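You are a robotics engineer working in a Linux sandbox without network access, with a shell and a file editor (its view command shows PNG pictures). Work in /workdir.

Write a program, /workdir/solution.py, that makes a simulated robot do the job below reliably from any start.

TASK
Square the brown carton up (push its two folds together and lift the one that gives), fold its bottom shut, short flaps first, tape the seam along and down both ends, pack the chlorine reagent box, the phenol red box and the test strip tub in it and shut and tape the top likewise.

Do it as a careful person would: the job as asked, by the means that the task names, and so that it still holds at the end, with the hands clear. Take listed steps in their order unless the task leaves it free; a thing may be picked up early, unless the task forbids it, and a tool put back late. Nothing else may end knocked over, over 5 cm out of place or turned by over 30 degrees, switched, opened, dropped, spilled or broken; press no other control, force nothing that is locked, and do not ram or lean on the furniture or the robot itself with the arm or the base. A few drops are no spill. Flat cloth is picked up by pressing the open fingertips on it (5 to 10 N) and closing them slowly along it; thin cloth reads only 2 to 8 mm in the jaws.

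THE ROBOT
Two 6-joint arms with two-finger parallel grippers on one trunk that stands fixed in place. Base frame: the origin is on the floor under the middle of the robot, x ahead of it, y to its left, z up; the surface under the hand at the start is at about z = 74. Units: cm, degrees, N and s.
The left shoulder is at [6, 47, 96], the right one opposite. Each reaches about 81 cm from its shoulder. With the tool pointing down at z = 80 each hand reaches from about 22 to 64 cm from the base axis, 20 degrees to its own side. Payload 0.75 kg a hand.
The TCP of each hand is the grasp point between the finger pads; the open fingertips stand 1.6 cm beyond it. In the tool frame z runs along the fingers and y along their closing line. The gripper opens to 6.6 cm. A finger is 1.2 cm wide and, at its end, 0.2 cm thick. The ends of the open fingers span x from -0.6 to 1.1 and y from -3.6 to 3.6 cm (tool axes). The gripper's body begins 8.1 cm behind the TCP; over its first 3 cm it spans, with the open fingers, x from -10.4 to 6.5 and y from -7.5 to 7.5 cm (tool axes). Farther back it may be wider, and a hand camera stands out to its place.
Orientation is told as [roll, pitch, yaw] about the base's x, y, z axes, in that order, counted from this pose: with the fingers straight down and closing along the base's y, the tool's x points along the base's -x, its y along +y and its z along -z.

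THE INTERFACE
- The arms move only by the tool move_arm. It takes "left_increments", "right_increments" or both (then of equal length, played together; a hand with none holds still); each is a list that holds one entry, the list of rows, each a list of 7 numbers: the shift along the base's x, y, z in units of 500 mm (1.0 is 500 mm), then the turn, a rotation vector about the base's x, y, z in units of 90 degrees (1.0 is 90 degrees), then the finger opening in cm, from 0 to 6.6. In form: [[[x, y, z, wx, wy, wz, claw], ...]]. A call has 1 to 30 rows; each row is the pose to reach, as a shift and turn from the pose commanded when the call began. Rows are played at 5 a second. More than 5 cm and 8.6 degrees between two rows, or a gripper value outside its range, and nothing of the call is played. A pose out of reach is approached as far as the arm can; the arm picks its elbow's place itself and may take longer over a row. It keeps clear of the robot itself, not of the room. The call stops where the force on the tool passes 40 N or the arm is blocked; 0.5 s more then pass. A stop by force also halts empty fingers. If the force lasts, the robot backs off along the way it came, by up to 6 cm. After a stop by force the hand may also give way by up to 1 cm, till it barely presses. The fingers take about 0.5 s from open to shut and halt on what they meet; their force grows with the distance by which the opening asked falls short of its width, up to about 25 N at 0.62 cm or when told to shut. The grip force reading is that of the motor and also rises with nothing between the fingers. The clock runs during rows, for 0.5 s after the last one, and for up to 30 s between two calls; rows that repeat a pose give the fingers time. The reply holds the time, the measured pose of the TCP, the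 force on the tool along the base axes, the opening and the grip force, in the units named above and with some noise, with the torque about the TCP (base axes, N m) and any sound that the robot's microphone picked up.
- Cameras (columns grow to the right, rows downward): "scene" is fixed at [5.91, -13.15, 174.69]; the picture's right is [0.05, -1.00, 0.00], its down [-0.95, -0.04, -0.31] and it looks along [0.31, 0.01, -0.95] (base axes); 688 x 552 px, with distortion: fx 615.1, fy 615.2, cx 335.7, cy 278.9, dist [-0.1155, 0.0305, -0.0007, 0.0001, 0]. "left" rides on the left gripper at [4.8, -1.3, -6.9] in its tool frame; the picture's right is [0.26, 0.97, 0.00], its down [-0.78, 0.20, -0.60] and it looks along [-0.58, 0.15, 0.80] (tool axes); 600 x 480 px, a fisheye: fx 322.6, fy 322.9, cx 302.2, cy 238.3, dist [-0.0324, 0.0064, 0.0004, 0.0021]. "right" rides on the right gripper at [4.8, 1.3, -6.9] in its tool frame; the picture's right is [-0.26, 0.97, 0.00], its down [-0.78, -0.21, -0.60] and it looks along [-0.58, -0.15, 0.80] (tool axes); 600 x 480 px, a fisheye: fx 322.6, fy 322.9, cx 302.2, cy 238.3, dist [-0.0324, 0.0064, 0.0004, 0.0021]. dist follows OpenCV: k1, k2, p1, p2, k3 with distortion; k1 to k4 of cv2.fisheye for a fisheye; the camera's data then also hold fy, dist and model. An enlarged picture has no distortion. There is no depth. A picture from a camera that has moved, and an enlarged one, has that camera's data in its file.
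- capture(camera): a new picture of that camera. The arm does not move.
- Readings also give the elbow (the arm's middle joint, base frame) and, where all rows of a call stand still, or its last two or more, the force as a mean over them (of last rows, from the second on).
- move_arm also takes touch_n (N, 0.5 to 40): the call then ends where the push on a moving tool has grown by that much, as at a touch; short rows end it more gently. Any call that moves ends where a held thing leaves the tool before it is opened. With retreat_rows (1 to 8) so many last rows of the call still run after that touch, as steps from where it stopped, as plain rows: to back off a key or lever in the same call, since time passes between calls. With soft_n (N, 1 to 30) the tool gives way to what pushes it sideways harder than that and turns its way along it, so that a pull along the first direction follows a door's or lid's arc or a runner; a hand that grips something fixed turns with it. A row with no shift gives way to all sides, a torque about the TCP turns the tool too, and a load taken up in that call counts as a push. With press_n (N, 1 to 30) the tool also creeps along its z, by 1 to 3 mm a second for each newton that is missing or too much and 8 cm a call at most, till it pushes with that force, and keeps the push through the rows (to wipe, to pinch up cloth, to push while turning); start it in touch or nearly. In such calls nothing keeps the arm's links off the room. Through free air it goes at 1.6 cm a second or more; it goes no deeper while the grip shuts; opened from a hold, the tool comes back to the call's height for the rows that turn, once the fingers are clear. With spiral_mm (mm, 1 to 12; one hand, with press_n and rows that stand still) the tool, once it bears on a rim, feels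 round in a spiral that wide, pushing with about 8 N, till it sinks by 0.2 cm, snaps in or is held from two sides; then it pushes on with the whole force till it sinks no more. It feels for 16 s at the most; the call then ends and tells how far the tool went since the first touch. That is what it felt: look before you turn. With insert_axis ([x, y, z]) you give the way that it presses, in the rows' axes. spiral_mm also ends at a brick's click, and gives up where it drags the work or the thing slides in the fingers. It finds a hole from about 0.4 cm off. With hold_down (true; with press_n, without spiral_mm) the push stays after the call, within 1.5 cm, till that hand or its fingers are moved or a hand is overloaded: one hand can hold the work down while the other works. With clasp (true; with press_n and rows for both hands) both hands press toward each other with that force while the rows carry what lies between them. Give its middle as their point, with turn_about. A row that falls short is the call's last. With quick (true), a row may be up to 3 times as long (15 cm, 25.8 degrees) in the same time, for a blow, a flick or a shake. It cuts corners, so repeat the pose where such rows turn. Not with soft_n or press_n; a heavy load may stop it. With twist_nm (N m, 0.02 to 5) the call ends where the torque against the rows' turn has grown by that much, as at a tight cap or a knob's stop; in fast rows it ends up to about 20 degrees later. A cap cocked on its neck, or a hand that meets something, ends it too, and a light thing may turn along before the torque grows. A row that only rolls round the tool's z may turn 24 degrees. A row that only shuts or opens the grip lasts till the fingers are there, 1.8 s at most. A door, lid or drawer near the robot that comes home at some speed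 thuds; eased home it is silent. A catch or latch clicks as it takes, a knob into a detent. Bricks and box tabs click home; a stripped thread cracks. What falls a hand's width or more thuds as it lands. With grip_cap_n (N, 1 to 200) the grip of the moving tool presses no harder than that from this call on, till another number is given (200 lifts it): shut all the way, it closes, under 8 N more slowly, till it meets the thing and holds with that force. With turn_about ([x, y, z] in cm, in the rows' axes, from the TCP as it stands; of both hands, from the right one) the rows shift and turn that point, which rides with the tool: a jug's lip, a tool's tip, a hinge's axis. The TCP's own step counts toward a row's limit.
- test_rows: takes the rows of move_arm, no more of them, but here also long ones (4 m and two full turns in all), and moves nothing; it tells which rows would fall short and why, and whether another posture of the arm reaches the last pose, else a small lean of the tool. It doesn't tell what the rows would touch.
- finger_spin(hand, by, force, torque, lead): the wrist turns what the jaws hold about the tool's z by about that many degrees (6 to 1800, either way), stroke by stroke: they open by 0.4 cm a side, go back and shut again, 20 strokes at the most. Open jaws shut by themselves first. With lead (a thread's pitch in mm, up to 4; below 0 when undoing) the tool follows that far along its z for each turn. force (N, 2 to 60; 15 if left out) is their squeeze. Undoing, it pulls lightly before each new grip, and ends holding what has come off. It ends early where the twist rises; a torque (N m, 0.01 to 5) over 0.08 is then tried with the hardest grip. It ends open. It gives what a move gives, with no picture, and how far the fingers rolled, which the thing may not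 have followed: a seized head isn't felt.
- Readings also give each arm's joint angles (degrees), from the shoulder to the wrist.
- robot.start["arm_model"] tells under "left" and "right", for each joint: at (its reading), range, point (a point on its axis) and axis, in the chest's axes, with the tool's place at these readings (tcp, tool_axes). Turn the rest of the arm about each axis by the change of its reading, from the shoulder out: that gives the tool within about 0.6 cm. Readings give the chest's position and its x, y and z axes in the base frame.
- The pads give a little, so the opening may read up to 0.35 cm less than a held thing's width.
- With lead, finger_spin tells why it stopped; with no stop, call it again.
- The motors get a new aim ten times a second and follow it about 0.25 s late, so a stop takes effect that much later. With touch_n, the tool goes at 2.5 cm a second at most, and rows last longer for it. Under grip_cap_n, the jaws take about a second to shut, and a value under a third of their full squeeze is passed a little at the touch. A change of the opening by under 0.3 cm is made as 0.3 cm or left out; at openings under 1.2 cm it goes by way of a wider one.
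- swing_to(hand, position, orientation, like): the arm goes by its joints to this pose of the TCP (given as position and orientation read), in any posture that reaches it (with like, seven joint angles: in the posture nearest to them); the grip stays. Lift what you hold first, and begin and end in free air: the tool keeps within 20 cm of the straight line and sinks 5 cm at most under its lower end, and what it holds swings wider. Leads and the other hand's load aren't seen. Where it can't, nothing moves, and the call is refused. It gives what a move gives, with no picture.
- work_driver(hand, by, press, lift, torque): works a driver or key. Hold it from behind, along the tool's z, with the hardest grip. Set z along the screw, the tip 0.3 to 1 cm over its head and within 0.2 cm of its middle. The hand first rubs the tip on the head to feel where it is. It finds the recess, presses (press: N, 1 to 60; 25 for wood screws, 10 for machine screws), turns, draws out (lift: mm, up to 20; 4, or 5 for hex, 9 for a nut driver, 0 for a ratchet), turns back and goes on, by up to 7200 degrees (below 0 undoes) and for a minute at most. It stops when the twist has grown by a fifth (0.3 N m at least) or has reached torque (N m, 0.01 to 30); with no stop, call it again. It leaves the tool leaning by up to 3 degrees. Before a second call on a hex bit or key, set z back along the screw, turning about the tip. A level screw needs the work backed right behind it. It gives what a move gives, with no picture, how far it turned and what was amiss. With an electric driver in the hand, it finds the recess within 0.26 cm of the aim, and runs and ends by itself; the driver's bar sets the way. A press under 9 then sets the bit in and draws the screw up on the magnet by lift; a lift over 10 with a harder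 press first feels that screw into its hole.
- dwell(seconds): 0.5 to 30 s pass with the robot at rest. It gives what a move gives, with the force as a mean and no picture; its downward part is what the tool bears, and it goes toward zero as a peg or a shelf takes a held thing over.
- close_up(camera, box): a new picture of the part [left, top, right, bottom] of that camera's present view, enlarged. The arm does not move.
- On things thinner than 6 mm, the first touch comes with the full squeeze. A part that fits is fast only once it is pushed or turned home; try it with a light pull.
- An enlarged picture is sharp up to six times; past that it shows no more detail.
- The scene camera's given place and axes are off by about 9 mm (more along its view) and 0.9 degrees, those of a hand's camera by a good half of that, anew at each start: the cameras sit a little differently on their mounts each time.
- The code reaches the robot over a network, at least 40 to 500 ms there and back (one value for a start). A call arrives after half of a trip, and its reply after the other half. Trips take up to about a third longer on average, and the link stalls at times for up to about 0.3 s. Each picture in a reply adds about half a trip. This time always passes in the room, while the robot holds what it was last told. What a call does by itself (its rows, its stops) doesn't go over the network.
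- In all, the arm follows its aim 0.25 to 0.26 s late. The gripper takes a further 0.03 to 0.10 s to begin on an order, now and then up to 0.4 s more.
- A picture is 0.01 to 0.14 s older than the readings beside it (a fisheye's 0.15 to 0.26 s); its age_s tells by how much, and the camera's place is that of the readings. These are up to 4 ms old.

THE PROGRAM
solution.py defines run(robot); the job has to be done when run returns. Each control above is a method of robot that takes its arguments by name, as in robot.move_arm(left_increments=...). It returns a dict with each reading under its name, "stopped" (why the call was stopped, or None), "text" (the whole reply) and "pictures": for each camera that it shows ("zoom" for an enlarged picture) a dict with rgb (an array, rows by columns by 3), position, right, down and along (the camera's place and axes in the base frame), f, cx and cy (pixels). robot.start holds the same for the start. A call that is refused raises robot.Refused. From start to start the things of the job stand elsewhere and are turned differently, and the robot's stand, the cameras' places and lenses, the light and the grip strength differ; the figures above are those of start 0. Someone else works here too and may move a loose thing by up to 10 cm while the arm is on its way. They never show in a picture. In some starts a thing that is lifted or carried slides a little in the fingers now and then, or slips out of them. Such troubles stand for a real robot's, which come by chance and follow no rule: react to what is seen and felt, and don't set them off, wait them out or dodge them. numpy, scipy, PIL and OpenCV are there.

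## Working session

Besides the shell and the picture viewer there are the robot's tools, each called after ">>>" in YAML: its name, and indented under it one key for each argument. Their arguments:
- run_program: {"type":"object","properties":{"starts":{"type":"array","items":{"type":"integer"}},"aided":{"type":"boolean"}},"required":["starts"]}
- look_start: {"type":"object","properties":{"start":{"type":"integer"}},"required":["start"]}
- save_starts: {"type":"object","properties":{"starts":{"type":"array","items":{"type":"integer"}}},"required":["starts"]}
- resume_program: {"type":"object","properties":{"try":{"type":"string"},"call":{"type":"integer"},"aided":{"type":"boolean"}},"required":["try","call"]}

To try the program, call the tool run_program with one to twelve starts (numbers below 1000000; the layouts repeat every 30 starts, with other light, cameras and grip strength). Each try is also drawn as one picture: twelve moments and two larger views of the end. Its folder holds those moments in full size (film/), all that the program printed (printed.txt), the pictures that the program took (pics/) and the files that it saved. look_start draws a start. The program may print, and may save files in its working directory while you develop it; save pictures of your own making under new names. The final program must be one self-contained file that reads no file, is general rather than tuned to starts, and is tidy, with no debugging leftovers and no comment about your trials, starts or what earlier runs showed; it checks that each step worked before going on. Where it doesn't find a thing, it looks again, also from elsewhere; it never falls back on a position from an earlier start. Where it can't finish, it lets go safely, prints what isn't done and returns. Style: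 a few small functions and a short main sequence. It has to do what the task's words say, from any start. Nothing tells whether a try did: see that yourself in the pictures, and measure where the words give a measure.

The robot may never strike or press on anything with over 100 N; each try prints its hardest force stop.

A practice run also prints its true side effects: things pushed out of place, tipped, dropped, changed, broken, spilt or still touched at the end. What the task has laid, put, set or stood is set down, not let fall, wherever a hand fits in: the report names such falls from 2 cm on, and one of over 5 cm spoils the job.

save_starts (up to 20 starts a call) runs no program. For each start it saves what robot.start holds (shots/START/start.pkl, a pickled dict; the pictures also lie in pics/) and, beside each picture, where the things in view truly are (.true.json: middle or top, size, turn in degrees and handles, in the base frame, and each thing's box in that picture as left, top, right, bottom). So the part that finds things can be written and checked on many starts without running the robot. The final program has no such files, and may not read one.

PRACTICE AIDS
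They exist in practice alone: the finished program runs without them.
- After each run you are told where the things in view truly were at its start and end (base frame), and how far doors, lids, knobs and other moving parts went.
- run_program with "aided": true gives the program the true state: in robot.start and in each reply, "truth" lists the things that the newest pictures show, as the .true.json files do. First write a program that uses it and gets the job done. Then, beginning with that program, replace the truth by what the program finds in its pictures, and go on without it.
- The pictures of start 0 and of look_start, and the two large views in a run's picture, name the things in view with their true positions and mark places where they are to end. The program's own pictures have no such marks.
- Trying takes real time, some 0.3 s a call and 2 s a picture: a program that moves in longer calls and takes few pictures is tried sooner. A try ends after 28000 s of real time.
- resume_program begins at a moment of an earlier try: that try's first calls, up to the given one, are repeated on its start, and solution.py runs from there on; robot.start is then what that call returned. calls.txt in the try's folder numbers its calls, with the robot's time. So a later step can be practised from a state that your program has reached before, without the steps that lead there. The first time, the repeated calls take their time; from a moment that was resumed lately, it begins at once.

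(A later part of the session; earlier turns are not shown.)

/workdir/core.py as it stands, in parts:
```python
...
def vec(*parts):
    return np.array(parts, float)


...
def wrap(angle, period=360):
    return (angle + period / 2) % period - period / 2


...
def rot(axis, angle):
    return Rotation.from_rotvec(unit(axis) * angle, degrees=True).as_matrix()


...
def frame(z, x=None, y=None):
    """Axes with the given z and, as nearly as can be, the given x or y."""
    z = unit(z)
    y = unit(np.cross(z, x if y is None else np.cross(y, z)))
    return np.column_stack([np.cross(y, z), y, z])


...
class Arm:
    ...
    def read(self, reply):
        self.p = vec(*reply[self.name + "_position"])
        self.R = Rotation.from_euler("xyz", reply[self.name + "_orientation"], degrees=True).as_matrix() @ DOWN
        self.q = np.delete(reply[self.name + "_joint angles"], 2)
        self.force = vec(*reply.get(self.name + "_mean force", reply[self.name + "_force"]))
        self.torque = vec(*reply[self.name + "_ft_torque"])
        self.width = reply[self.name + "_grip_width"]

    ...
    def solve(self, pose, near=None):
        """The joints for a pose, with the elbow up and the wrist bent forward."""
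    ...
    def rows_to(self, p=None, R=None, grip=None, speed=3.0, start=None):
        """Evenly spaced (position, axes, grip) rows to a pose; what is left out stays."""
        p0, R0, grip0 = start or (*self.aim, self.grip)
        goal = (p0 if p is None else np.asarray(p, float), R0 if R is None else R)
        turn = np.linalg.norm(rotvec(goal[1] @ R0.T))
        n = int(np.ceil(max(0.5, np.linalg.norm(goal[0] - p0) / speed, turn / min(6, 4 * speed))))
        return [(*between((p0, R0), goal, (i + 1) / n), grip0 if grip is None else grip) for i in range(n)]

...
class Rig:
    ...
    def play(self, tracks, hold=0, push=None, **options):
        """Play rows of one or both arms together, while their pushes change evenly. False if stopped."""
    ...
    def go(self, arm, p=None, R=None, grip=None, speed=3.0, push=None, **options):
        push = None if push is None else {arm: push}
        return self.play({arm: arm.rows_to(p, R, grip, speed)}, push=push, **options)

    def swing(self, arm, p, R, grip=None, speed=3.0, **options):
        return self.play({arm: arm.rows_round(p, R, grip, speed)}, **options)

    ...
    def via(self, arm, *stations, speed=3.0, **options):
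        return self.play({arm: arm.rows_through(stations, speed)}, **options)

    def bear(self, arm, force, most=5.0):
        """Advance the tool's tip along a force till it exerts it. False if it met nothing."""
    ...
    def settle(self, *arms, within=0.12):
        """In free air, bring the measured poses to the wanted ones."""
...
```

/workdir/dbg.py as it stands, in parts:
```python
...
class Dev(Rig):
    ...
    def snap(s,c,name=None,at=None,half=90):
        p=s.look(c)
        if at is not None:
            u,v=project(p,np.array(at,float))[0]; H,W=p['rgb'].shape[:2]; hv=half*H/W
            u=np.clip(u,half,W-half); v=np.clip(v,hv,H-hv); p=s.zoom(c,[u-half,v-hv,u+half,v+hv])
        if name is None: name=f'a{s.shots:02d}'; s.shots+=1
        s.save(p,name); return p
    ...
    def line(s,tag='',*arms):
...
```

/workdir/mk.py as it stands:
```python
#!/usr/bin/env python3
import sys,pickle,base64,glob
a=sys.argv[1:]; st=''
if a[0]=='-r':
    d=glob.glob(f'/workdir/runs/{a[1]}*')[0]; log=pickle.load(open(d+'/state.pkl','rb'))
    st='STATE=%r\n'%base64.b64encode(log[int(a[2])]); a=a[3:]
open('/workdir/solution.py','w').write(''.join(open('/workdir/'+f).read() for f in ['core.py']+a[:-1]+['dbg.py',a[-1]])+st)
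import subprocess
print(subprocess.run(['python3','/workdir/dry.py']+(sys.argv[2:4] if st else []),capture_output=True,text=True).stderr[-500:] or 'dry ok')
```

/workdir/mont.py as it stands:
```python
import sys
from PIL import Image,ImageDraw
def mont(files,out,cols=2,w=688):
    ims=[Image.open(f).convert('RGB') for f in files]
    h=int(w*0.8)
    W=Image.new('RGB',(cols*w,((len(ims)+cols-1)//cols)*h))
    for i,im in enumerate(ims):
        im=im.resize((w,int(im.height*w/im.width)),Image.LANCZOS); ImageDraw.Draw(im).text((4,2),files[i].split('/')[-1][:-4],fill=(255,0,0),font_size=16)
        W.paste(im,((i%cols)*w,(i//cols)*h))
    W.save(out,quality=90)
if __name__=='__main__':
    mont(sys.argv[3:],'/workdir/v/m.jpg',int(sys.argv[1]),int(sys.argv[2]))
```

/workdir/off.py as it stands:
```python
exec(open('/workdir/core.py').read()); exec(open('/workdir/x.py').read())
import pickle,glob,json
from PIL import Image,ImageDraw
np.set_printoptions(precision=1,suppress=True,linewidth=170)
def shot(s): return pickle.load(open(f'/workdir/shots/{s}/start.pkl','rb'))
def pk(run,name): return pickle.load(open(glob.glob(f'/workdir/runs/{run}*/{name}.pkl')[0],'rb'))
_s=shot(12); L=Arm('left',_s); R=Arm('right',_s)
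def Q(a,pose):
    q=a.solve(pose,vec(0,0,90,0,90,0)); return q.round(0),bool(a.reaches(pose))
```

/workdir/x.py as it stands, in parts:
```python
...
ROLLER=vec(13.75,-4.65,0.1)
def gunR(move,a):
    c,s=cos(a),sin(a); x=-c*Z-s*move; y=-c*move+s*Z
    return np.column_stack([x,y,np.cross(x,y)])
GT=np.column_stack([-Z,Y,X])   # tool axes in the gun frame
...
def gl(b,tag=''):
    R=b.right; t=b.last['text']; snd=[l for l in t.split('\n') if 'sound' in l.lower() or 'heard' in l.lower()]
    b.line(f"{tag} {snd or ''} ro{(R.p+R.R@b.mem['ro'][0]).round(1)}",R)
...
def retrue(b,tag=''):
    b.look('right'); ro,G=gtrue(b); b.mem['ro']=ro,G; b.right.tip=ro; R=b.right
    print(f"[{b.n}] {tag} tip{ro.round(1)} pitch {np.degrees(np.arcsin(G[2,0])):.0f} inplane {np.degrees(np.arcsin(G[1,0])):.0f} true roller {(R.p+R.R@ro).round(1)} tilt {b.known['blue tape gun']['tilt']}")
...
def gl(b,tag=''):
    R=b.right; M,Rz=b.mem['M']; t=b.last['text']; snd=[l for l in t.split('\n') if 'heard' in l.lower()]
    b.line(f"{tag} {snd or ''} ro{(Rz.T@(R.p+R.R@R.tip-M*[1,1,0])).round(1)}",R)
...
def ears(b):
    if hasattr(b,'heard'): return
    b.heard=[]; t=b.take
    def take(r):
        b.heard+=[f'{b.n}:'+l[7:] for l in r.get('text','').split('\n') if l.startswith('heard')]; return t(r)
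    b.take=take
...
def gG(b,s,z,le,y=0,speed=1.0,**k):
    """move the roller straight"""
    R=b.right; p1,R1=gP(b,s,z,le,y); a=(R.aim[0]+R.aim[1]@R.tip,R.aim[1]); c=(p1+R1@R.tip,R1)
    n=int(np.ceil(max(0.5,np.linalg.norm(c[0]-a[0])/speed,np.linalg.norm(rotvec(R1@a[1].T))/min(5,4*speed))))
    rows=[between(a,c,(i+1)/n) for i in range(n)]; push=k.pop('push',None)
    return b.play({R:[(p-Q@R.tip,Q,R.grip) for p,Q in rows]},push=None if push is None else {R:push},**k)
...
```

View /workdir/runs/024_start12/leaf.png

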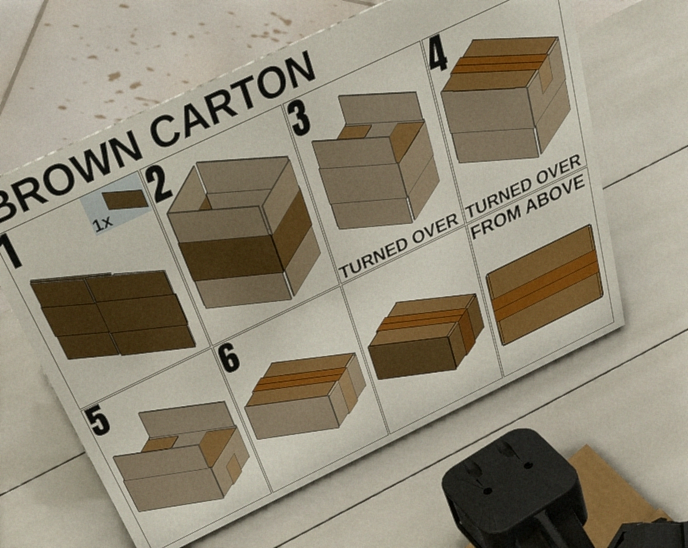

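View /workdir/runs/063_start12/a00.png

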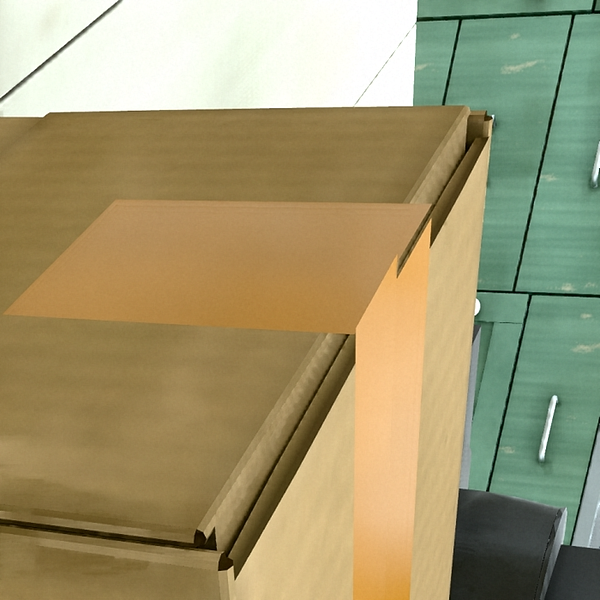

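View /workdir/runs/063_start12/film.png

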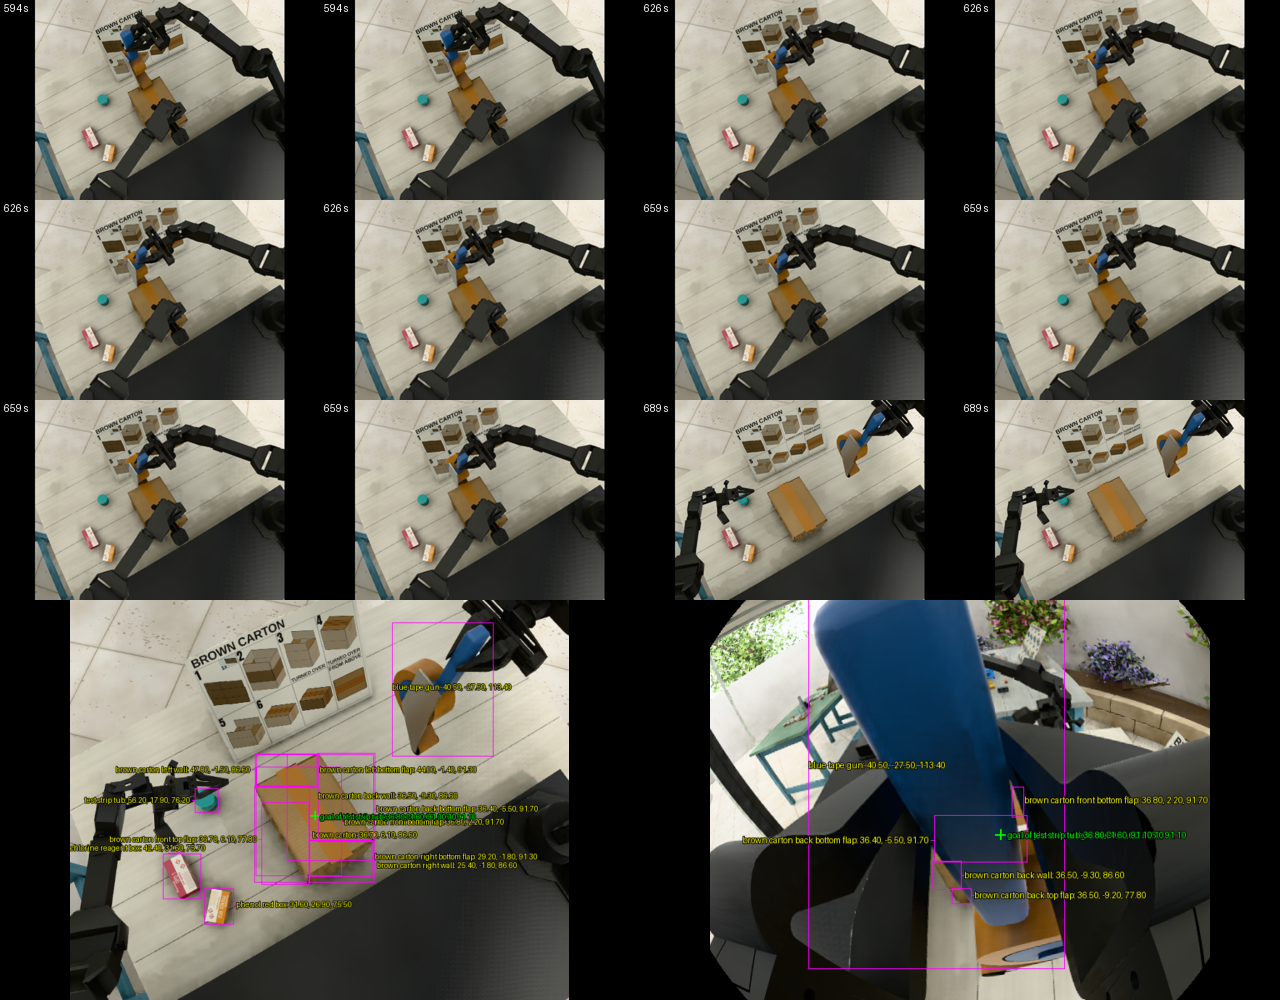

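```bash
cd /workdir; for f in e39 e40 e41; do echo "#### $f"; cat $f.py; done; for r in 059 060 061; do echo == $r; cat runs/${r}_start12/printed.txt | cut -c1-200 | head -50; done
```

```text
#### e39
def main(b,L,R):
    M,Rz=b.mem['M']; w,u,_=Rz.T; top=93.4; b.mem['side']=7
    b.swing(L,vec(50,13,95),frame(vec(0,-1,-0.5),x=X@rot(Z,180)),hold=1); b.snap('left'); b.snap('left',at=[47.9,-1,89],half=70); b.swing(L,vec(38,16,104),DOWN)
    b.go(R,*gP(b,-9,top,48),speed=0.6,hold=1); gl(b); retrue(b)
    Q=Rz@rot(X,-7)@DOWN
    b.swing(L,M+w*2+u*12+Z*26,Q); b.go(L,M+w*2+u*4.5+Z*22,Q,2.0); b.settle(L)
    b.bear(L,-Z*12); b.line('left',L)
    b.go(R,*gP(b,-11.2,top,48),speed=0.4,hold=1,push=-Z*6); gl(b); retrue(b)
    for a in (30,60,90):
        n=-w*sin(a)+Z*cos(a)
        b.go(R,*gP(b,-11.3-1.6*sin(a),top-1.6+1.6*cos(a),48),speed=0.4,hold=1,push=-n*4); gl(b,str(a))
    print(b.bear(R,w*4)); gl(b); retrue(b); s,z=gS(b)
    for z in (89,86):
        b.go(R,*gP(b,s,z,48),speed=0.4,hold=1); gl(b); retrue(b)
    b.snap('scene',at=[25,-1,90],half=70)
    b.go(R,*gP(b,s-1,86,48),speed=0.5,push=0*Z); gl(b)
    b.go(R,*gP(b,s-3,89,40),speed=1,hold=1); gl(b)
    b.go(R,*gP(b,s-2,100,30),speed=2,hold=1); gl(b)
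    b.go(R,*gP(b,0,102,10,-25),speed=2,hold=1); gl(b)
    b.go(L,push=0*Z); b.via(L,(L.aim[0]+Z*4,),(L.aim[0]+Z*8+u*20,)); b.look('scene'); gl(b,'left off')
    b.snap('scene',at=[25,-1,90],half=57); b.snap('scene',at=[36,-1,90],half=120)
#### e40
def main(b,L,R):
    M,Rz=b.mem['M']; w,u,_=Rz.T; M[1]=-1.45
    b.go(R,*gP(b,-11.5,93.7,48),speed=0.4,hold=1,push=0*Z); gl(b)
    b.go(R,*gP(b,-13,93.3,47),speed=0.4,hold=1); gl(b); retrue(b)
    b.go(R,*gP(b,-14,91.3,46),speed=0.4,hold=1); gl(b); retrue(b)
    print(b.bear(R,w*5,most=2.5)); gl(b); retrue(b); s,z=gS(b)
    for z in (89,87,85.5):
        b.go(R,*gP(b,s,z,45),speed=0.4,hold=1); gl(b); retrue(b)
    b.snap('right')
    b.go(R,*gP(b,s-1,85.5,44),speed=0.5,push=0*Z); gl(b)
    b.go(R,*gP(b,s-3,88,40),speed=1,hold=1); gl(b)
    b.go(R,*gP(b,s-2,100,30),speed=2,hold=1); gl(b)
    b.go(R,*gP(b,0,102,10,-25),speed=2,hold=1); gl(b)
    b.go(L,push=0*Z); b.via(L,(L.aim[0]+Z*4,),(L.aim[0]+Z*8+u*20,)); b.look('scene'); gl(b,'left off')
    b.snap('scene',at=[25,-1,90],half=57)
    b.swing(L,vec(51,13,93),frame(vec(-0.2,-1,-0.5),x=X+Z*0.5),hold=1); b.snap('left'); b.snap('left',at=[47.9,-1,89],half=70)
#### e41
def main(b,L,R):
    M,Rz=b.mem['M']; w,u,_=Rz.T; b.mem['side']=0; ears(b)
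    b.go(R,*gP(b,0,102,3,-25),hold=1); b.go(R,hold=5,grip_cap_n=12); b.go(R,hold=5,grip_cap_n=200); retrue(b)
    Q=Rz@rot(Z,180)@DOWN
    b.swing(L,M-w*8+u*12+Z*26,Q); b.go(L,M-w*8+Z*23,Q,OPEN); b.settle(L); b.bear(L,-Z*18); b.line('left',L)
    b.go(R,*gP(b,9,97,10,-8),speed=2); b.go(R,*gP(b,9,95,10),hold=1); b.settle(R); retrue(b)
    for f,le in ((1.5,10),(3,10),(5,10),(8,10),(8,-10),(8,-18)):
        b.go(R,*gP(b,9,94.2,le),speed=1,push=0*Z); b.settle(R); b.bear(R,-Z*f); z=gS(b)[1]
        b.go(R,*gP(b,4.5,z,le),speed=0.4,hold=1); gl(b,f'top f{f} lean{le}'); b.go(R,*gP(b,4.5,94.2,le),push=0*Z)
    retrue(b)
    for f,le in ((8,10),):
        b.go(R,*gP(b,14.5,95,le),speed=1.5); b.go(R,*gP(b,14,86,le),speed=1.5); b.settle(R); retrue(b); b.bear(R,-w*2); s=gS(b)[0]
        b.play({R:R.rows_to()*4,L:L.rows_to()*4},push={R:-w*f,L:w*(f-3)-Z*18},hold=1); gl(b); retrue(b); b.line('',L)
        b.go(R,*gP(b,s,91,le),speed=0.4,hold=1); gl(b,f'wall f{f} lean{le}'); retrue(b)
        b.play({R:R.rows_to()*4,L:L.rows_to()*4},push={R:0*w,L:-Z*18},hold=1); b.go(R,*gP(b,14.5,91,le))
== 059
[278] ro[-9.7 -0.2 92.7] R[13.1 -3.6 110.3] e[-0.25 0.02 -0.35] F[1 6 5] w2.22 C[36.7, 6.6, 86.6] y-180 t90 W=88 bb=90 fb=90 ft=2 lb=90 rb=90
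[279]  tip[-22.1  -0.1   2.5] pitch 7 inplane 8 true roller [27.6 -1.8 93.6] tilt 91
[285] left L[38.5 3.4 93.6] e[-0.04 0 0 ] F[2 -5 21] w2.01 C[36.7, 6.3, 86.6] y-180 t90 W=88 bb=90 bt=3 fb=90 lb=90 rb=90
[286] ['heard: rip'] ro[-11 -0.1 93.3] R[11.3 -3.6 110.2] e[0.09 0.07 -0.15] F[4 7 1] w2.24 C[36.7, 6.3, 86.6] y-180 t90 W=88 bb=90 bt=3 fb=90 lb=90 rb=90
[287]  tip[-22.    0.2   2. ] pitch 6 inplane 8 true roller [25.7 -1.9 93.6] tilt 90
[288] 30 ro[-11 -0.4 93.6] R[10.9 -3.6 110 ] e[0.59 -0.07 0 ] F[1 0 5] w2.24 C[36.7, 6.3, 86.6] y-180 t90 W=88 bb=90 bt=3 fb=90 lb=90 rb=90
[289] 60 ro[-11.1 -0.2 93.6] R[10.4 -3.5 109.6] e[0.7 0 0.2] F[1 0 4] w2.24 C[36.7, 6.3, 86.6] y-180 t90 W=88 bb=90 bt=3 fb=90 lb=90 rb=90
[290] 90 ro[-10.8 -0 93.6] R[10.2 -3.5 109.2] e[0.72 0.06 0.59] F[1 0 4] w2.24 C[36.7, 6.3, 86.6] y-180 t90 W=88 bb=90 bt=3 fb=90 lb=90 rb=90
False
[293] ['heard: rip'] ro[-6.2 -0.2 93.8] R[14.7 -3.6 109.2] e[-1.5 -0.11 0.59] F[-3 -6 1] w2.24 C[36.7, 6.3, 86.6] y-180 t90 W=88 bb=90 bt=3 fb=90 lb=90 rb=90
[294]  tip[-22.   -0.3   1.6] pitch 5 inplane 7 true roller [30.  -1.7 93.4] tilt 90
[295] ['heard: rip'] ro[-3.5 0.2 92.8] R[16.3 -3.5 107.1] e[0.49 0.04 1.24] F[-2 1 6] w2.3 C[36.7, 6.3, 86.6] y-180 t90 W=88 bb=90 fb=90 lb=90 rb=90
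[296]  tip[-22.    0.6   1.1] pitch 4 inplane 10 true roller [33.6 -1.5 93.5] tilt 90
[297] ['heard: rip'] ro[-2.7 0.3 90.6] R[16.7 -3.4 104.2] e[0.81 0.07 1.44] F[-1 1 8] w2.56 C[36.7, 6.3, 86.6] y-180 t90 W=88 bb=90 fb=90 lb=90 rb=90
[298]  tip[-21.6   4.1   1.7] pitch 5 inplane 18 true roller [35.8 -0.4 93.5] tilt 93
[301] ['heard: rip'] ro[-4 0.8 91.5] R[15 -3.4 104.5] e[0.17 0.15 1.75] F[3 5 2] w2.83 C[36.7, 6.3, 86.6] y-180 t90 W=88 bb=90 fb=90 lb=90 rb=90
[302] ['heard: rip'] ro[-7.1 0.7 92.2] R[15.4 -3.5 108.9] e[0.08 0.12 1.36] F[1 1 -2] w2.83 C[36.7, 6.3, 86.6] y-180 t90 W=88 bb=90 fb=90 lb=90 rb=90
[303] ['heard: rip'] ro[-8.8 0 99.7] R[19.8 -3.3 120.2] e[0.1 0.23 -0.14] F[1 3 -8] w2.2 C[36.7, 6.3, 86.6] y-180 t90 W=88 bb=90 fb=90 lb=90 rb=90
[304] ['heard: snap'] ro[-0.1 -25.1 102.1] R[35.9 -28.4 124.1] e[0.01 0 0.16] F[-7 2 -8] w2.19 C[36.7, 6.3, 86.6] y-180 t90 W=88 bb=90 fb=90 lb=90 rb=90
[307] left off ro[-0.1 -25.1 102.2] R[36 -28.4 124.1] e[0.04 0 0.17] F[-6 1 -7] w2.17 C[36.7, 6.3, 86.6] y-180 t90 W=88 bb=90 fb=90 lb=90 rb=90
== 060
[288] ro[-11.8 -0.1 93.4] R[10.8 -3.8 110.6] e[-0.08 0.12 -0.09] F[2 6 -6] w2.17 C[36.7, 6.3, 86.6] y-180 t90 W=88 bb=90 bt=3 fb=90 lb=90 rb=90
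[289] ro[-13.5 -0.1 92.6] R[9.7 -3.8 110.2] e[-0.02 0.16 -0.34] F[2 8 -6] w2.17 C[36.7, 6.3, 86.6] y-180 t90 W=88 bb=90 bt=3 fb=90 lb=90 rb=90
[290]  tip[-22.1  -1.8   1.6] pitch 6 inplane 3 true roller [21.8 -2.6 91.6] tilt 91
[291] ro[-14.6 -0.1 90.9] R[8.9 -3.8 108.8] e[-0.05 0.07 0.08] F[0 0 1] w2.17 C[36.7, 6.3, 86.6] y-180 t90 W=88 bb=90 bt=3 fb=90 lb=90 rb=90
[292]  tip[-22.   -1.9   1.8] pitch 6 inplane 3 true roller [21.8 -1.5 90.9] tilt 93
False
[296] ro[-11.2 0 91.6] R[11.6 -3.8 108.8] e[-0.24 0.03 0.12] F[-5 -6 -2] w2.3 C[36.7, 6.3, 86.6] y-179 t90 W=88 bb=90 bt=3 fb=90 lb=90 rb=90
[297]  tip[-21.9  -4.2   1. ] pitch 4 inplane -3 true roller [23.6 -2.3 90. ] tilt 93
[298] ro[-12.5 -0.2 89.3] R[10.7 -3.8 107.1] e[0.44 0.03 0.25] F[-3 -0 2] w2.32 C[36.7, 6.3, 86.6] y-179 t90 W=88 bb=90 bt=3 fb=90 lb=90 rb=90
[299]  tip[-21.8  -4.7   0.2] pitch 2 inplane -4 true roller [23.7 -2.6 89. ] tilt 95
[300] ro[-12.6 -0.1 87.2] R[10.7 -3.7 105.1] e[0.38 0.09 0.23] F[-4 0 2] w2.34 C[36.7, 6.3, 86.6] y-179 t90 W=88 bb=90 bt=3 fb=90 lb=90 rb=90
[301]  tip[-21.6  -5.1  -0.2] pitch 1 inplane -5 true roller [23.5 -2.2 87. ] tilt 96
[302] ro[-12.9 -0.1 85.6] R[10.7 -3.7 103.6] e[0.29 0.02 0.24] F[-4 1 0] w2.34 C[36.7, 6.3, 86.6] y-179 t90 W=88 bb=90 bt=3 fb=90 lb=90 rb=90
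[303]  tip[-21.7  -5.   -0.1] pitch 1 inplane -4 true roller [23.7 -1.6 85.6] tilt 97
[305] ro[-14.4 -0.1 85 ] R[9.7 -3.6 103.3] e[-0.11 0.11 -0.28] F[2 8 -11] w2.34 C[36.7, 6.3, 86.6] y-179 t90 W=88 bb=90 bt=3 fb=90 lb=90 rb=90
[306] ro[-16.2 -0.3 87.6] R[9.1 -3.7 106.7] e[0.01 0.08 -0.24] F[2 3 -11] w2.34 C[36.7, 6.3, 86.6] y-179 t90 W=88 bb=90 bt=3 fb=90 lb=90 rb=90
[307] ro[-15.2 0.1 99.6] R[13.6 -3.4 120.4] e[0.06 0.3 -0.28] F[2 2 -10] w2.34 C[36.7, 6.3, 86.6] y-179 t90 W=88 bb=90 bt=3 fb=90 lb=90 rb=90
[308] ['heard: snap'] ro[-0.1 -25.2 102.2] R[36.3 -28.5 124.3] e[-0.03 0.02 0.2 ] F[-7 1 -7] w2.34 C[36.7, 6.3, 86.6] y-179 t90 W=88 bb=90 bt=3 fb=90 lb=90 rb=90
[311] left off ro[-0.1 -25.2 102.2] R[36.3 -28.5 124.4] e[-0.02 0.02 0.24] F[-5 2 -6] w2.34 C[36.7, 6.3, 86.6] y-179 t90 W=88 bb=90 fb=90 lb=90 rb=90
== 061
[315]  tip[-23.4  -4.2   2.6] pitch 7 inplane -3 true roller [ 37.6 -23.8 100.5] tilt 94
[325] left L[28.3 -1.5 93.6] e[-0.27 0.05 -0 ] F[1 -5 23] C[36.7, 5.9, 86.6] y-179 t90 W=88 bb=90 bt=5 fb=90 ft=-4 lb=90 rb=90
[331]  tip[-23.1  -3.5   3.7] pitch 10 inplane -0 true roller [46.2 -0.3 95. ] tilt 90
[339] top f1.5 lean10 ['338:rip'] ro[ 4.6 -0.1 93.5] F[10.  6. -0.] w2.2
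[345] top f3 lean10 ['345:rip'] ro[ 4.7 -0.  93.5] F[11.  7.  1.] w2.19
[351] top f5 lean10 ['349:rip', '351:rip, rip'] ro[ 4.8 -0.3 93.5] F[11.  6.  3.] w2.19
[357] top f8 lean10 ['355:rip', '357:rip'] ro[ 5.1 -0.3 93.4] F[9. 6. 4.] w2.17
[361] top f8 lean-10 ['360:rip', '361:rip, rip'] ro[ 4.9 -0.4 94. ] F[13.  8.  6.] w2.17
Traceback (most recent call last):
  File "solution.py", line 487, in run
    try: main(b,b.left,b.right)
         ~~~~^^^^^^^^^^^^^^^^^^
  File "solution.py", line 496, in main
    b.go(R,*gP(b,9,94.2,le),speed=1,push=0*Z); b.settle(R); b.bear(R,-Z*f); z=gS(b)[1]
    ~~~~^^^^^^^^^^^^^^^^^^^^^^^^^^^^^^^^^^^^^
  File "solution.py", line 238, in go
    return self.play({arm: arm.rows_to(p, R, grip, speed)}, push=push, **options)
           ~~~~~~~~~^^^^^^^^^^^^^^^^^^^^^^^^^^^^^^^^^^^^^^^^^^^^^^^^^^^^^^^^^^^^^
  File "solution.py", line 451, in play
    raise Exception(f'unreachable {arm.name} {p} {q}')
Exception: unreachable right [ 55.05  -1.06 115.61] [ 27.62  56.83  11.24  71.55  71.46 133.82]
```

```bash
cd /workdir; cat runs/062_start12/printed.txt | cut -c1-200 | head -40; cat runs/058_start12/printed.txt | cut -c1-160 | head -30
cat > an16.py <<'E'
exec(open('off.py').read())
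RO=vec(-23.2,-2.3,2.2)
def pose(M,yaw,s,z,lean,tilt=90):
    w=rot(Z,yaw+1e-9)@X; Rg=gunR(-w,lean); Rt=Rg@rot(Y,tilt)@GT
    return M+w*s+Z*z-Rg@(ROLLER-vec(-8.5,-1.7,-0.7)),Rt
for M,yaw in ((vec(38,-2,0),0),(vec(38,-6,0),0),(vec(40,-6,0),-15),(vec(40,-6,0),-30)):
  print(M,yaw)
  for s,z,le in ((12.8,86,10),(9,86,0),(12.8,93,10),(3,93.5,10),(-5,93.5,35),(-11,93.5,60),(-12.8,91,75),(-12.8,86,75),(-12.8,86,60)):
    p,Rt=pose(M,yaw,s,z,le); q=R.solve((p,Rt)); q2=q.copy(); q2[3]=wrap(q[3]+180); q2[4]*=-1; q2[5]=wrap(q[5]+180)
    print('  ',s,z,le,p,q.round(0),q2[3:].round(0),np.linalg.norm(p-Rt[:,2]*20-R.shoulder).round(0))
E
python3 an16.py
```

```text
[367]  tip[-22.   -2.3   4.9] pitch 13 inplane 2 true roller [45.6 -0.6 97.2] tilt 90
[370] on ['365:snap'] ro[ 9.3 -0.1 93.4] F[0. 1. 2.] w2.17
[371] top lean60  ro[ 4.  -0.1 93.2] F[ 7.  7. -4.] w2.17
[375]  tip[-21.7  -2.2   5.1] pitch 14 inplane 2 true roller [45.7 -1.4 95.8] tilt 88
[378] on ['377:rip'] ro[ 9.4 -0.  93.3] F[-0. -0.  2.] w2.19
[379] top lean72  ro[ 4.1  0.  93. ] F[ 4.  7. -7.] w2.17
[383]  tip[-21.6  -1.8   5. ] pitch 14 inplane 2 true roller [46.1 -1.7 96.4] tilt 88
[386] on  ro[ 9.7 -0.3 93.4] F[0. 0. 2.] w2.17
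[387] top lean84  ro[ 4.2 -0.1 93.3] F[ 4.  7. -7.] w2.17
[391]  tip[-21.6  -1.6   4.9] pitch 13 inplane 2 true roller [46.  -1.6 96.4] tilt 88
[394] on  ro[ 9.6  0.1 93.4] F[-2. -2.  3.] w2.17
[395] top lean93  ro[ 4.1  0.  93.3] F[ 3.  5. -8.] w2.17
[401]  tip[-23.7   5.1   4.5] pitch 11 inplane 20 true roller [40.3 -2.6 91.4] tilt 93
[402] STOP stopped in row 5 (right hand): the arm was blocked; the commanded pose is now the measured one
[403] on ['397:rip, snap'] ro[ 2.7 -0.4 92.1] F[-1. -2. -6.] w2.79
[404] STOP stopped in row 18 (right hand): the arm was blocked; the commanded pose is now the measured one
[404] top lean-20 ['404:rip'] ro[ 1.6 -2.  91.1] F[-5. -5. -5.] w2.96
[405] STOP stopped in row 3 (right hand): the arm was blocked; the commanded pose is now the measured one
[407] STOP stopped in row 2 (right hand): the arm was blocked; the commanded pose is now the measured one
[408]  tip[-24.    7.6   3.3] pitch 8 inplane 24 true roller [40.3 -3.9 92.4] tilt 94
[410] on  ro[ 2.3 -0.8 94.2] F[19.  4.  1.] w2.93
[411] STOP stopped in row 7 (right hand): the arm was blocked; the commanded pose is now the measured one
[411] top lean-28  ro[ 3.3 -2.1 92.5] F[-8. -5. -5.] w2.94
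[412] STOP stopped in row 3 (right hand): the arm was blocked; the commanded pose is now the measured one
[413]  ['413:snap'] ro[ -1.  -24.4 103.4] F[ 3.  0. -8.] w2.19
[]
Traceback (most recent call last):
  File "solution.py", line 487, in run
    try: main(b,b.left,b.right)
         ~~~~^^^^^^^^^^^^^^^^^^
  File "solution.py", line 498, in main
    for dy in (-9,9): b.snap('left',at=np.array(t[0]['centre'])+Y*dy,half=110)
                                                ~^^^
IndexError: list index out of range
Traceback (most recent call last):
  File "solution.py", line 477, in run
    try: main(b,b.left,b.right)
         ~~~~^^^^^^^^^^^^^^^^^^
  File "solution.py", line 481, in main
    b.go(R,*gP(b,-9,top,58),speed=0.6,hold=1); gl(b); retrue(b)
    ~~~~^^^^^^^^^^^^^^^^^^^^^^^^^^^^^^^^^^^^^
  File "solution.py", line 240, in go
    return self.play({arm: arm.rows_to(p, R, grip, speed)}, push=push, **options)
           ~~~~~~~~~^^^^^^^^^^^^^^^^^^^^^^^^^^^^^^^^^^^^^^^^^^^^^^^^^^^^^^^^^^^^^
  File "solution.py", line 441, in play
    raise Exception(f'unreachable {arm.name} {p} {q}')
Exception: unreachable right [ 11.73  -0.89 109.15] [ 81.98  -9.54 130.63 174.96  25.66 -44.63]
[38. -2.  0.] 0
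   12.8 86 10 [ 49.8  -1.2 108.4] [ 31.  35.  72. 100.  61.  61.] [ -80.  -61. -119.] 52.0
   9 86 0 [ 49.9  -1.2 108.2] [ 30.  35.  71. 100.  61.  71.] [ -80.  -61. -109.] 52.0
   12.8 93 10 [ 49.8  -1.2 115.4] [31. 32. 63. 93. 60. 74.] [ -87.  -60. -106.] 54.0
   3 93.5 10 [ 40.   -1.2 115.9] [ 37.  15.  89. 101.  54.  62.] [ -79.  -54. -118.] 47.0
   -5 93.5 35 [ 22.7  -1.2 113.4] [ 57.  -4. 120. 124.  41.  14.] [ -56.  -41. -166.] 35.0
   -11 93.5 60 [  9.2  -1.2 107.2] [ 83.  -6. 135. 169.  40. -52.] [-11. -40. 128.] 28.0
   -12.8 91 75 [ 4.5 -1.2 99.6] [  93.    8.  140. -176.   58.  -77.] [  4. -58. 103.] 26.0
   -12.8 86 75 [ 4.5 -1.2 94.6] [  93.   18.  141. -176.   69.  -76.] [  4. -69. 104.] 26.0
   -12.8 86 60 [ 7.4 -1.2 99.7] [ 87.   7. 140. 176.  58. -58.] [ -4. -58. 122.] 26.0
[38. -6.  0.] 0
   12.8 86 10 [ 49.8  -5.2 108.4] [26. 31. 78. 99. 65. 58.] [ -81.  -65. -122.] 51.0
   9 86 0 [ 49.9  -5.2 108.2] [ 26.  32.  78. 100.  65.  68.] [ -80.  -65. -112.] 51.0
   12.8 93 10 [ 49.8  -5.2 115.4] [26. 28. 70. 94. 64. 71.] [ -86.  -64. -109.] 53.0
   3 93.5 10 [ 40.   -5.2 115.9] [ 33.  11.  95. 100.  59.  61.] [ -80.  -59. -119.] 45.0
   -5 93.5 35 [ 22.7  -5.2 113.4] [ 53. -10. 126. 120.  44.  16.] [ -60.  -44. -164.] 32.0
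   -11 93.5 60 [  9.2  -5.2 107.2] [ 82. -13. 143. 167.  41. -50.] [-13. -41. 130.] 25.0
   -12.8 91 75 [ 4.5 -5.2 99.6] [  94.    2.  148. -175.   61.  -77.] [  5. -61. 103.] 22.0
   -12.8 86 75 [ 4.5 -5.2 94.6] [  94.   15.  149. -176.   74.  -76.] [  4. -74. 104.] 22.0
   -12.8 86 60 [ 7.4 -5.2 99.7] [ 86.   2. 148. 176.  60. -58.] [ -4. -60. 122.] 22.0
[40. -6.  0.] -15
   12.8 86 10 [ 51.6  -8.3 108.4] [ 26.  24.  91. 110.  54.  49.] [ -70.  -54. -131.] 47.0
   9 86 0 [ 51.7  -8.3 108.2] [ 26.  24.  91. 110.  54.  59.] [ -70.  -54. -121.] 47.0
   12.8 93 10 [ 51.6  -8.3 115.4] [ 26.  20.  84. 101.  51.  63.] [ -79.  -51. -117.] 49.0
   3 93.5 10 [ 42.2  -5.8 115.9] [ 35.   7. 101. 110.  43.  53.] [ -70.  -43. -127.] 43.0
   -5 93.5 35 [ 25.4  -1.3 113.4] [ 62.  -6. 121. 152.  29. -10.] [-28. -29. 170.] 35.0
   -11 93.5 60 [ 12.4   2.2 107.2] [  88.    1.  128. -160.   40.  -75.] [ 20. -40. 105.] 32.0
   -12.8 91 75 [ 7.8  3.5 99.6] [  96.   14.  128. -154.   56.  -90.] [ 26. -56.  90.] 32.0
   -12.8 86 75 [ 7.8  3.5 94.6] [  96.   23.  129. -156.   64.  -86.] [ 24. -64.  94.] 31.0
   -12.8 86 60 [10.7  2.7 99.7] [  91.   13.  131. -160.   55.  -71.] [ 20. -55. 109.] 31.0
[40. -6.  0.] -30
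   12.8 86 10 [ 50.7 -11.2 108.4] [ 28.  15. 106. 129.  43.  32.] [ -51.  -43. -148.] 41.0
   9 86 0 [ 50.7 -11.3 108.2] [ 28.  15. 106. 129.  43.  42.] [ -51.  -43. -138.] 41.0
   12.8 93 10 [ 50.7 -11.2 115.4] [ 28.   9.  99. 116.  36.  49.] [ -64.  -36. -131.] 44.0
   3 93.5 10 [ 42.2  -6.3 115.9] [ 42.   2. 108. 135.  26.  32.] [ -45.  -26. -148.] 40.0
   -5 93.5 35 [ 27.1   2.4 113.4] [  71.    1.  113. -155.   27.  -57.] [ 25. -27. 123.] 38.0
   -11 93.5 60 [ 15.5   9.1 107.2] [  91.   15.  108. -132.   44.  -99.] [ 48. -44.  81.] 40.0
   -12.8 91 75 [11.4 11.5 99.6] [  96.   28.  105. -132.   53. -108.] [ 48. -53.  72.] 42.0
   -12.8 86 75 [11.4 11.5 94.6] [  96.   34.  105. -136.   58. -102.] [ 44. -58.  78.] 41.0
   -12.8 86 60 [13.9 10.  99.7] [  93.   25.  109. -137.   53.  -89.] [ 43. -53.  91.] 40.0
```

```bash
cd /workdir; cat > e45.py <<'E'
def main(b,L,R):
    M,Rz=b.mem['M']; w,u,_=Rz.T; M[1]=-1.45; ears(b)
    b.bear(L,-Z*18); b.line('L',L)
    gG(b,-11.5,93.7,48,speed=0.4,hold=1,push=0*Z); gG(b,-13,93.3,47,speed=0.4); gG(b,-14,91.0,46,speed=0.4,hold=1); gl(b); retrue(b)
    for f in (7,10):
        gG(b,-13.6,90.8,45,speed=0.6,hold=1); b.settle(R); retrue(b); gG(b,-13.0,90.8,45,hold=1); retrue(b)
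        s=-13
        b.play({R:R.rows_to()*5,L:L.rows_to()*5},push={R:w*f,L:-w*(f-4)-Z*18},hold=1); gl(b,f'on {f}'); retrue(b); b.line('',L)
        for z in (88,85.5):
            gG(b,s,z,44,speed=0.4,hold=1); gl(b); retrue(b)
        b.play({R:R.rows_to()*5,L:L.rows_to()*5},push={R:0*w,L:-Z*18},hold=1); gG(b,-14.5,86,44,hold=1); gl(b,'off')
    gG(b,-15,89,40); gG(b,-14,100,30,speed=2); gG(b,0,102,10,-25,speed=2,hold=1); gl(b)
    b.go(L,push=0*Z); b.via(L,(L.aim[0]+Z*4,),(L.aim[0]+Z*8+u*20,))
    b.swing(L,vec(20,12,98),frame(vec(0.3,-1,-0.7),x=-X),hold=1); b.snap('left'); b.snap('left',at=[25.3,-1.5,89],half=80)
E
./mk.py -r 059 287 x.py e45.py
```

```text
dry ok
```

>>> resume_program:
  try: "059"
  call: 287
  aided: true

```text
refused: try: one of 056_start12, 057_start12, 058_start12, 059_start12, 060_start12, 061_start12, 062_start12, 063_start12, 064_start14, 064_start12, 064_start22, 064_start3
```

>>> resume_program:
  try: "059_start12"
  call: 287
  aided: true

```text
start 12: the program ran to its end; ended at 538 s after 39 calls; force stops 0; side effects: test gun is still touched; picture: runs/065_start12/film.png
truly, at the start (base frame, cm): brown carton middle [36.0, -4.1, 74.2], turned -78.0 degrees; chlorine reagent box middle [42.6, 20.5, 75.7], turned -34.0 degrees; brown carton inside top [31.6, -5.0, 81.8], turned -78.0 degrees; phenol red box middle [31.6, 26.9, 75.5], turned 141.0 degrees; test strip tub middle [55.7, 16.3, 76.2], turned -112.0 degrees; brown carton left bottom flap middle [26.9, -2.5, 74.8], turned to 0.0 degrees (shut 90.0, open 0.0); brown carton left top flap middle [43.5, 1.1, 74.8], turned to 0.0 degrees (shut 90.0, open 0.0); brown carton front bottom flap middle [27.3, -6.0, 74.2], turned to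 0.0 degrees (shut 90.0, open 0.0); brown carton left wall middle [35.2, -0.7, 74.8], turned to 2.0 degrees (shut 90.0, open 0.0); brown carton back bottom flap middle [30.5, -20.6, 75.1], turned to 0.0 degrees (shut 90.0, open 0.0); brown carton back wall middle [39.2, -18.7, 75.1], turned to 178.0 degrees (shut 90.0, open 0.0); brown carton front top flap middle [44.7, -2.2, 74.2], turned to 0.0 degrees (shut 90.0, open 0.0); brown carton back top flap middle [47.9, -16.8, 75.1], turned to 0.0 degrees (shut 90.0, open 0.0)
truly, at the end (base frame, cm): brown carton middle [36.8, 6.3, 86.6], turned -179.0 degrees; chlorine reagent box middle [42.4, 31.6, 75.7], turned 0.0 degrees; brown carton inside top [36.8, -1.4, 91.1], turned -179.0 degrees; phenol red box middle [31.6, 26.9, 75.5], turned 141.0 degrees; test strip tub middle [56.2, 17.9, 76.2], turned -106.0 degrees; blue tape gun middle [39.9, -28.1, 115.1], turned 12.0 degrees; brown carton right bottom flap middle [29.2, -1.6, 91.3], turned to 90.0 degrees (shut 90.0, open 0.0); brown carton right wall middle [25.4, -1.5, 86.6], turned to 88.1 degrees (shut 90.0, open 0.0); brown carton front bottom flap middle [36.8, 2.5, 91.7], turned to 90.3 degrees (shut 90.0, open 0.0); brown carton back bottom flap middle [36.4, -5.3, 91.7], turned to 90.2 degrees (shut 90.0, open 0.0); brown carton right top flap middle [25.4, -1.5, 78.2], turned to -0.0 degrees (shut 90.0, open 0.0); brown carton front top flap middle [36.8, 6.3, 77.8], turned to -0.9 degrees (shut 90.0, open 0.0); brown carton left bottom flap middle [44.0, -1.2, 91.3], turned to 90.0 degrees (shut 90.0, open 0.0); brown carton back wall middle [36.5, -9.1, 86.6], turned to 91.9 degrees (shut 90.0, open 0.0); brown carton left wall middle [47.8,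 -1.3, 86.6], turned to 88.1 degrees (shut 90.0, open 0.0); brown carton back top flap middle [36.5, -9.0, 77.8], turned to 1.9 degrees (shut 90.0, open 0.0)
truly, parts that move: brown carton left bottom flap turns from 90 (shut) to 0 (open) degrees: 0 at the start, 0 to 90 on the way, 90 at the end; brown carton left top flap turns from 90 (shut) to 0 (open) degrees: 0 at the start, 0 to 0 on the way, 0 at the end; brown carton front bottom flap turns from 90 (shut) to 0 (open) degrees: 0 at the start, 0 to 90.3 on the way, 90.3 at the end; brown carton left wall turns from 90 (shut) to 0 (open) degrees: 2 at the start, 2 to 88.1 on the way, 88.1 at the end; brown carton back bottom flap turns from 90 (shut) to 0 (open) degrees: 0 at the start, 0 to 90.3 on the way, 90.2 at the end; brown carton back wall turns from 90 (shut) to 0 (open) degrees: 178 at the start, 91.9 to 178 on the way, 91.9 at the end; brown carton front top flap turns from 90 (shut) to 0 (open) degrees: 0 at the start, -0.9 to 0 on the way, -0.9 at the end; brown carton back top flap turns from 90 (shut) to 0 (open) degrees: 0 at the start, 0 to 2.9 on the way, 1.9 at the end
[288] L L[38.5 3.4 93.6] e[-0.03 0.01 0 ] F[-1 0 24] w1.99 C[36.7, 6.3, 86.6] y-180 t90 W=88 bb=90 bt=3 fb=90 lb=90 rb=90
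[291]   ro[-14.5  -0.1  90.7] F[-1. -0.  1.] w2.17
[292]  tip[-22.   -2.    1.7] pitch 6 inplane 3 true roller [20.6 -2.5 89.7] tilt 91
[294]  tip[-22.   -1.9   1.7] pitch 6 inplane 3 true roller [22.4 -1.6 90.4] tilt 93
[296]  tip[-22.   -2.2   1.8] pitch 6 inplane 2 true roller [23.1 -1.7 90.4] tilt 92
[297] on 7  ro[-12.3  -0.2  91. ] F[-4. -4. -3.] w2.24
[298]  tip[-21.9  -3.4   1.8] pitch 6 inplane -1 true roller [23.4 -1.8 90.3] tilt 93
[298] L[38.5 3.4 93.6] e[-0.04 0.04 0 ] F[-5 9 21] w1.98 C[36.7, 6.3, 86.6] y-180 t90 W=88 bb=90 bt=3 fb=90 lb=90 rb=90
[299]   ro[-11.9  -0.2  88.5] F[-2.  2.  1.] w2.32
[300]  tip[-21.7  -4.7   0.9] pitch 4 inplane -4 true roller [23.6 -2.7 87.7] tilt 94
[301]   ro[-12.4  -0.3  85.7] F[-5. -0.  3.] w2.36
[302]  tip[-21.6  -5.3   0.3] pitch 2 inplane -5 true roller [23.7 -2.6 85.3] tilt 95
[304] off  ro[-15.   -0.2  85.4] F[  4.   7. -12.] w2.36
[307]  tip[-21.6  -5.3  -0.1] pitch 1 inplane -5 true roller [22.6 -2.  90.5] tilt 96
[309]  tip[-21.6  -5.4   0.2] pitch 2 inplane -5 true roller [23.3 -1.5 90.9] tilt 96
[310] on 10 ['310:rip'] ro[-12.    0.1  91.7] F[-7. -7. -2.] w2.45
[311]  tip[-21.3  -6.7   0.3] pitch 2 inplane -9 true roller [23.5 -1.3 90.9] tilt 96
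[311] L[38.5 3.4 93.6] e[-0.03 0.03 0 ] F[3 1 26] w1.99 C[36.7, 6.4, 86.6] y-180 t90 W=88 bb=90 bt=2 fb=90 lb=90 rb=90
[312]  ['312:rip'] ro[-11.9  -0.1  89. ] F[-6. -1.  4.] w2.58
[313]  tip[-20.8  -8.3   0.7] pitch 3 inplane -13 true roller [23.3 -1.3 88. ] tilt 96
[314]   ro[-12.4  -0.1  86.2] F[-5.  0.  3.] w2.68
[315]  tip[-20.4  -9.1   1.2] pitch 4 inplane -15 true roller [23.4 -1.2 85.8] tilt 95
[317] off  ro[-14.8  -0.1  85.6] F[  3.  10. -12.] w2.7
[320]  ['319:snap'] ro[ -0.2 -25.1 102.1] F[-7.  2. -8.] w2.51
```

```bash
cd /workdir; ./mont.py 2 600 runs/065_start12/a00.png runs/065_start12/a01.png 2>&1 || python3 mont.py 2 600 runs/065_start12/a00.png runs/065_start12/a01.png; ls runs/065_start12/film
```

```text
bash: line 172: ./mont.py: Permission denied
00_481s.png
01_481s.png
02_507s.png
03_507s.png
04_507s.png
05_507s.png
06_537s.png
07_537s.png
08_537s.png
09_537s.png
10_538s.png
11_538s.png
```

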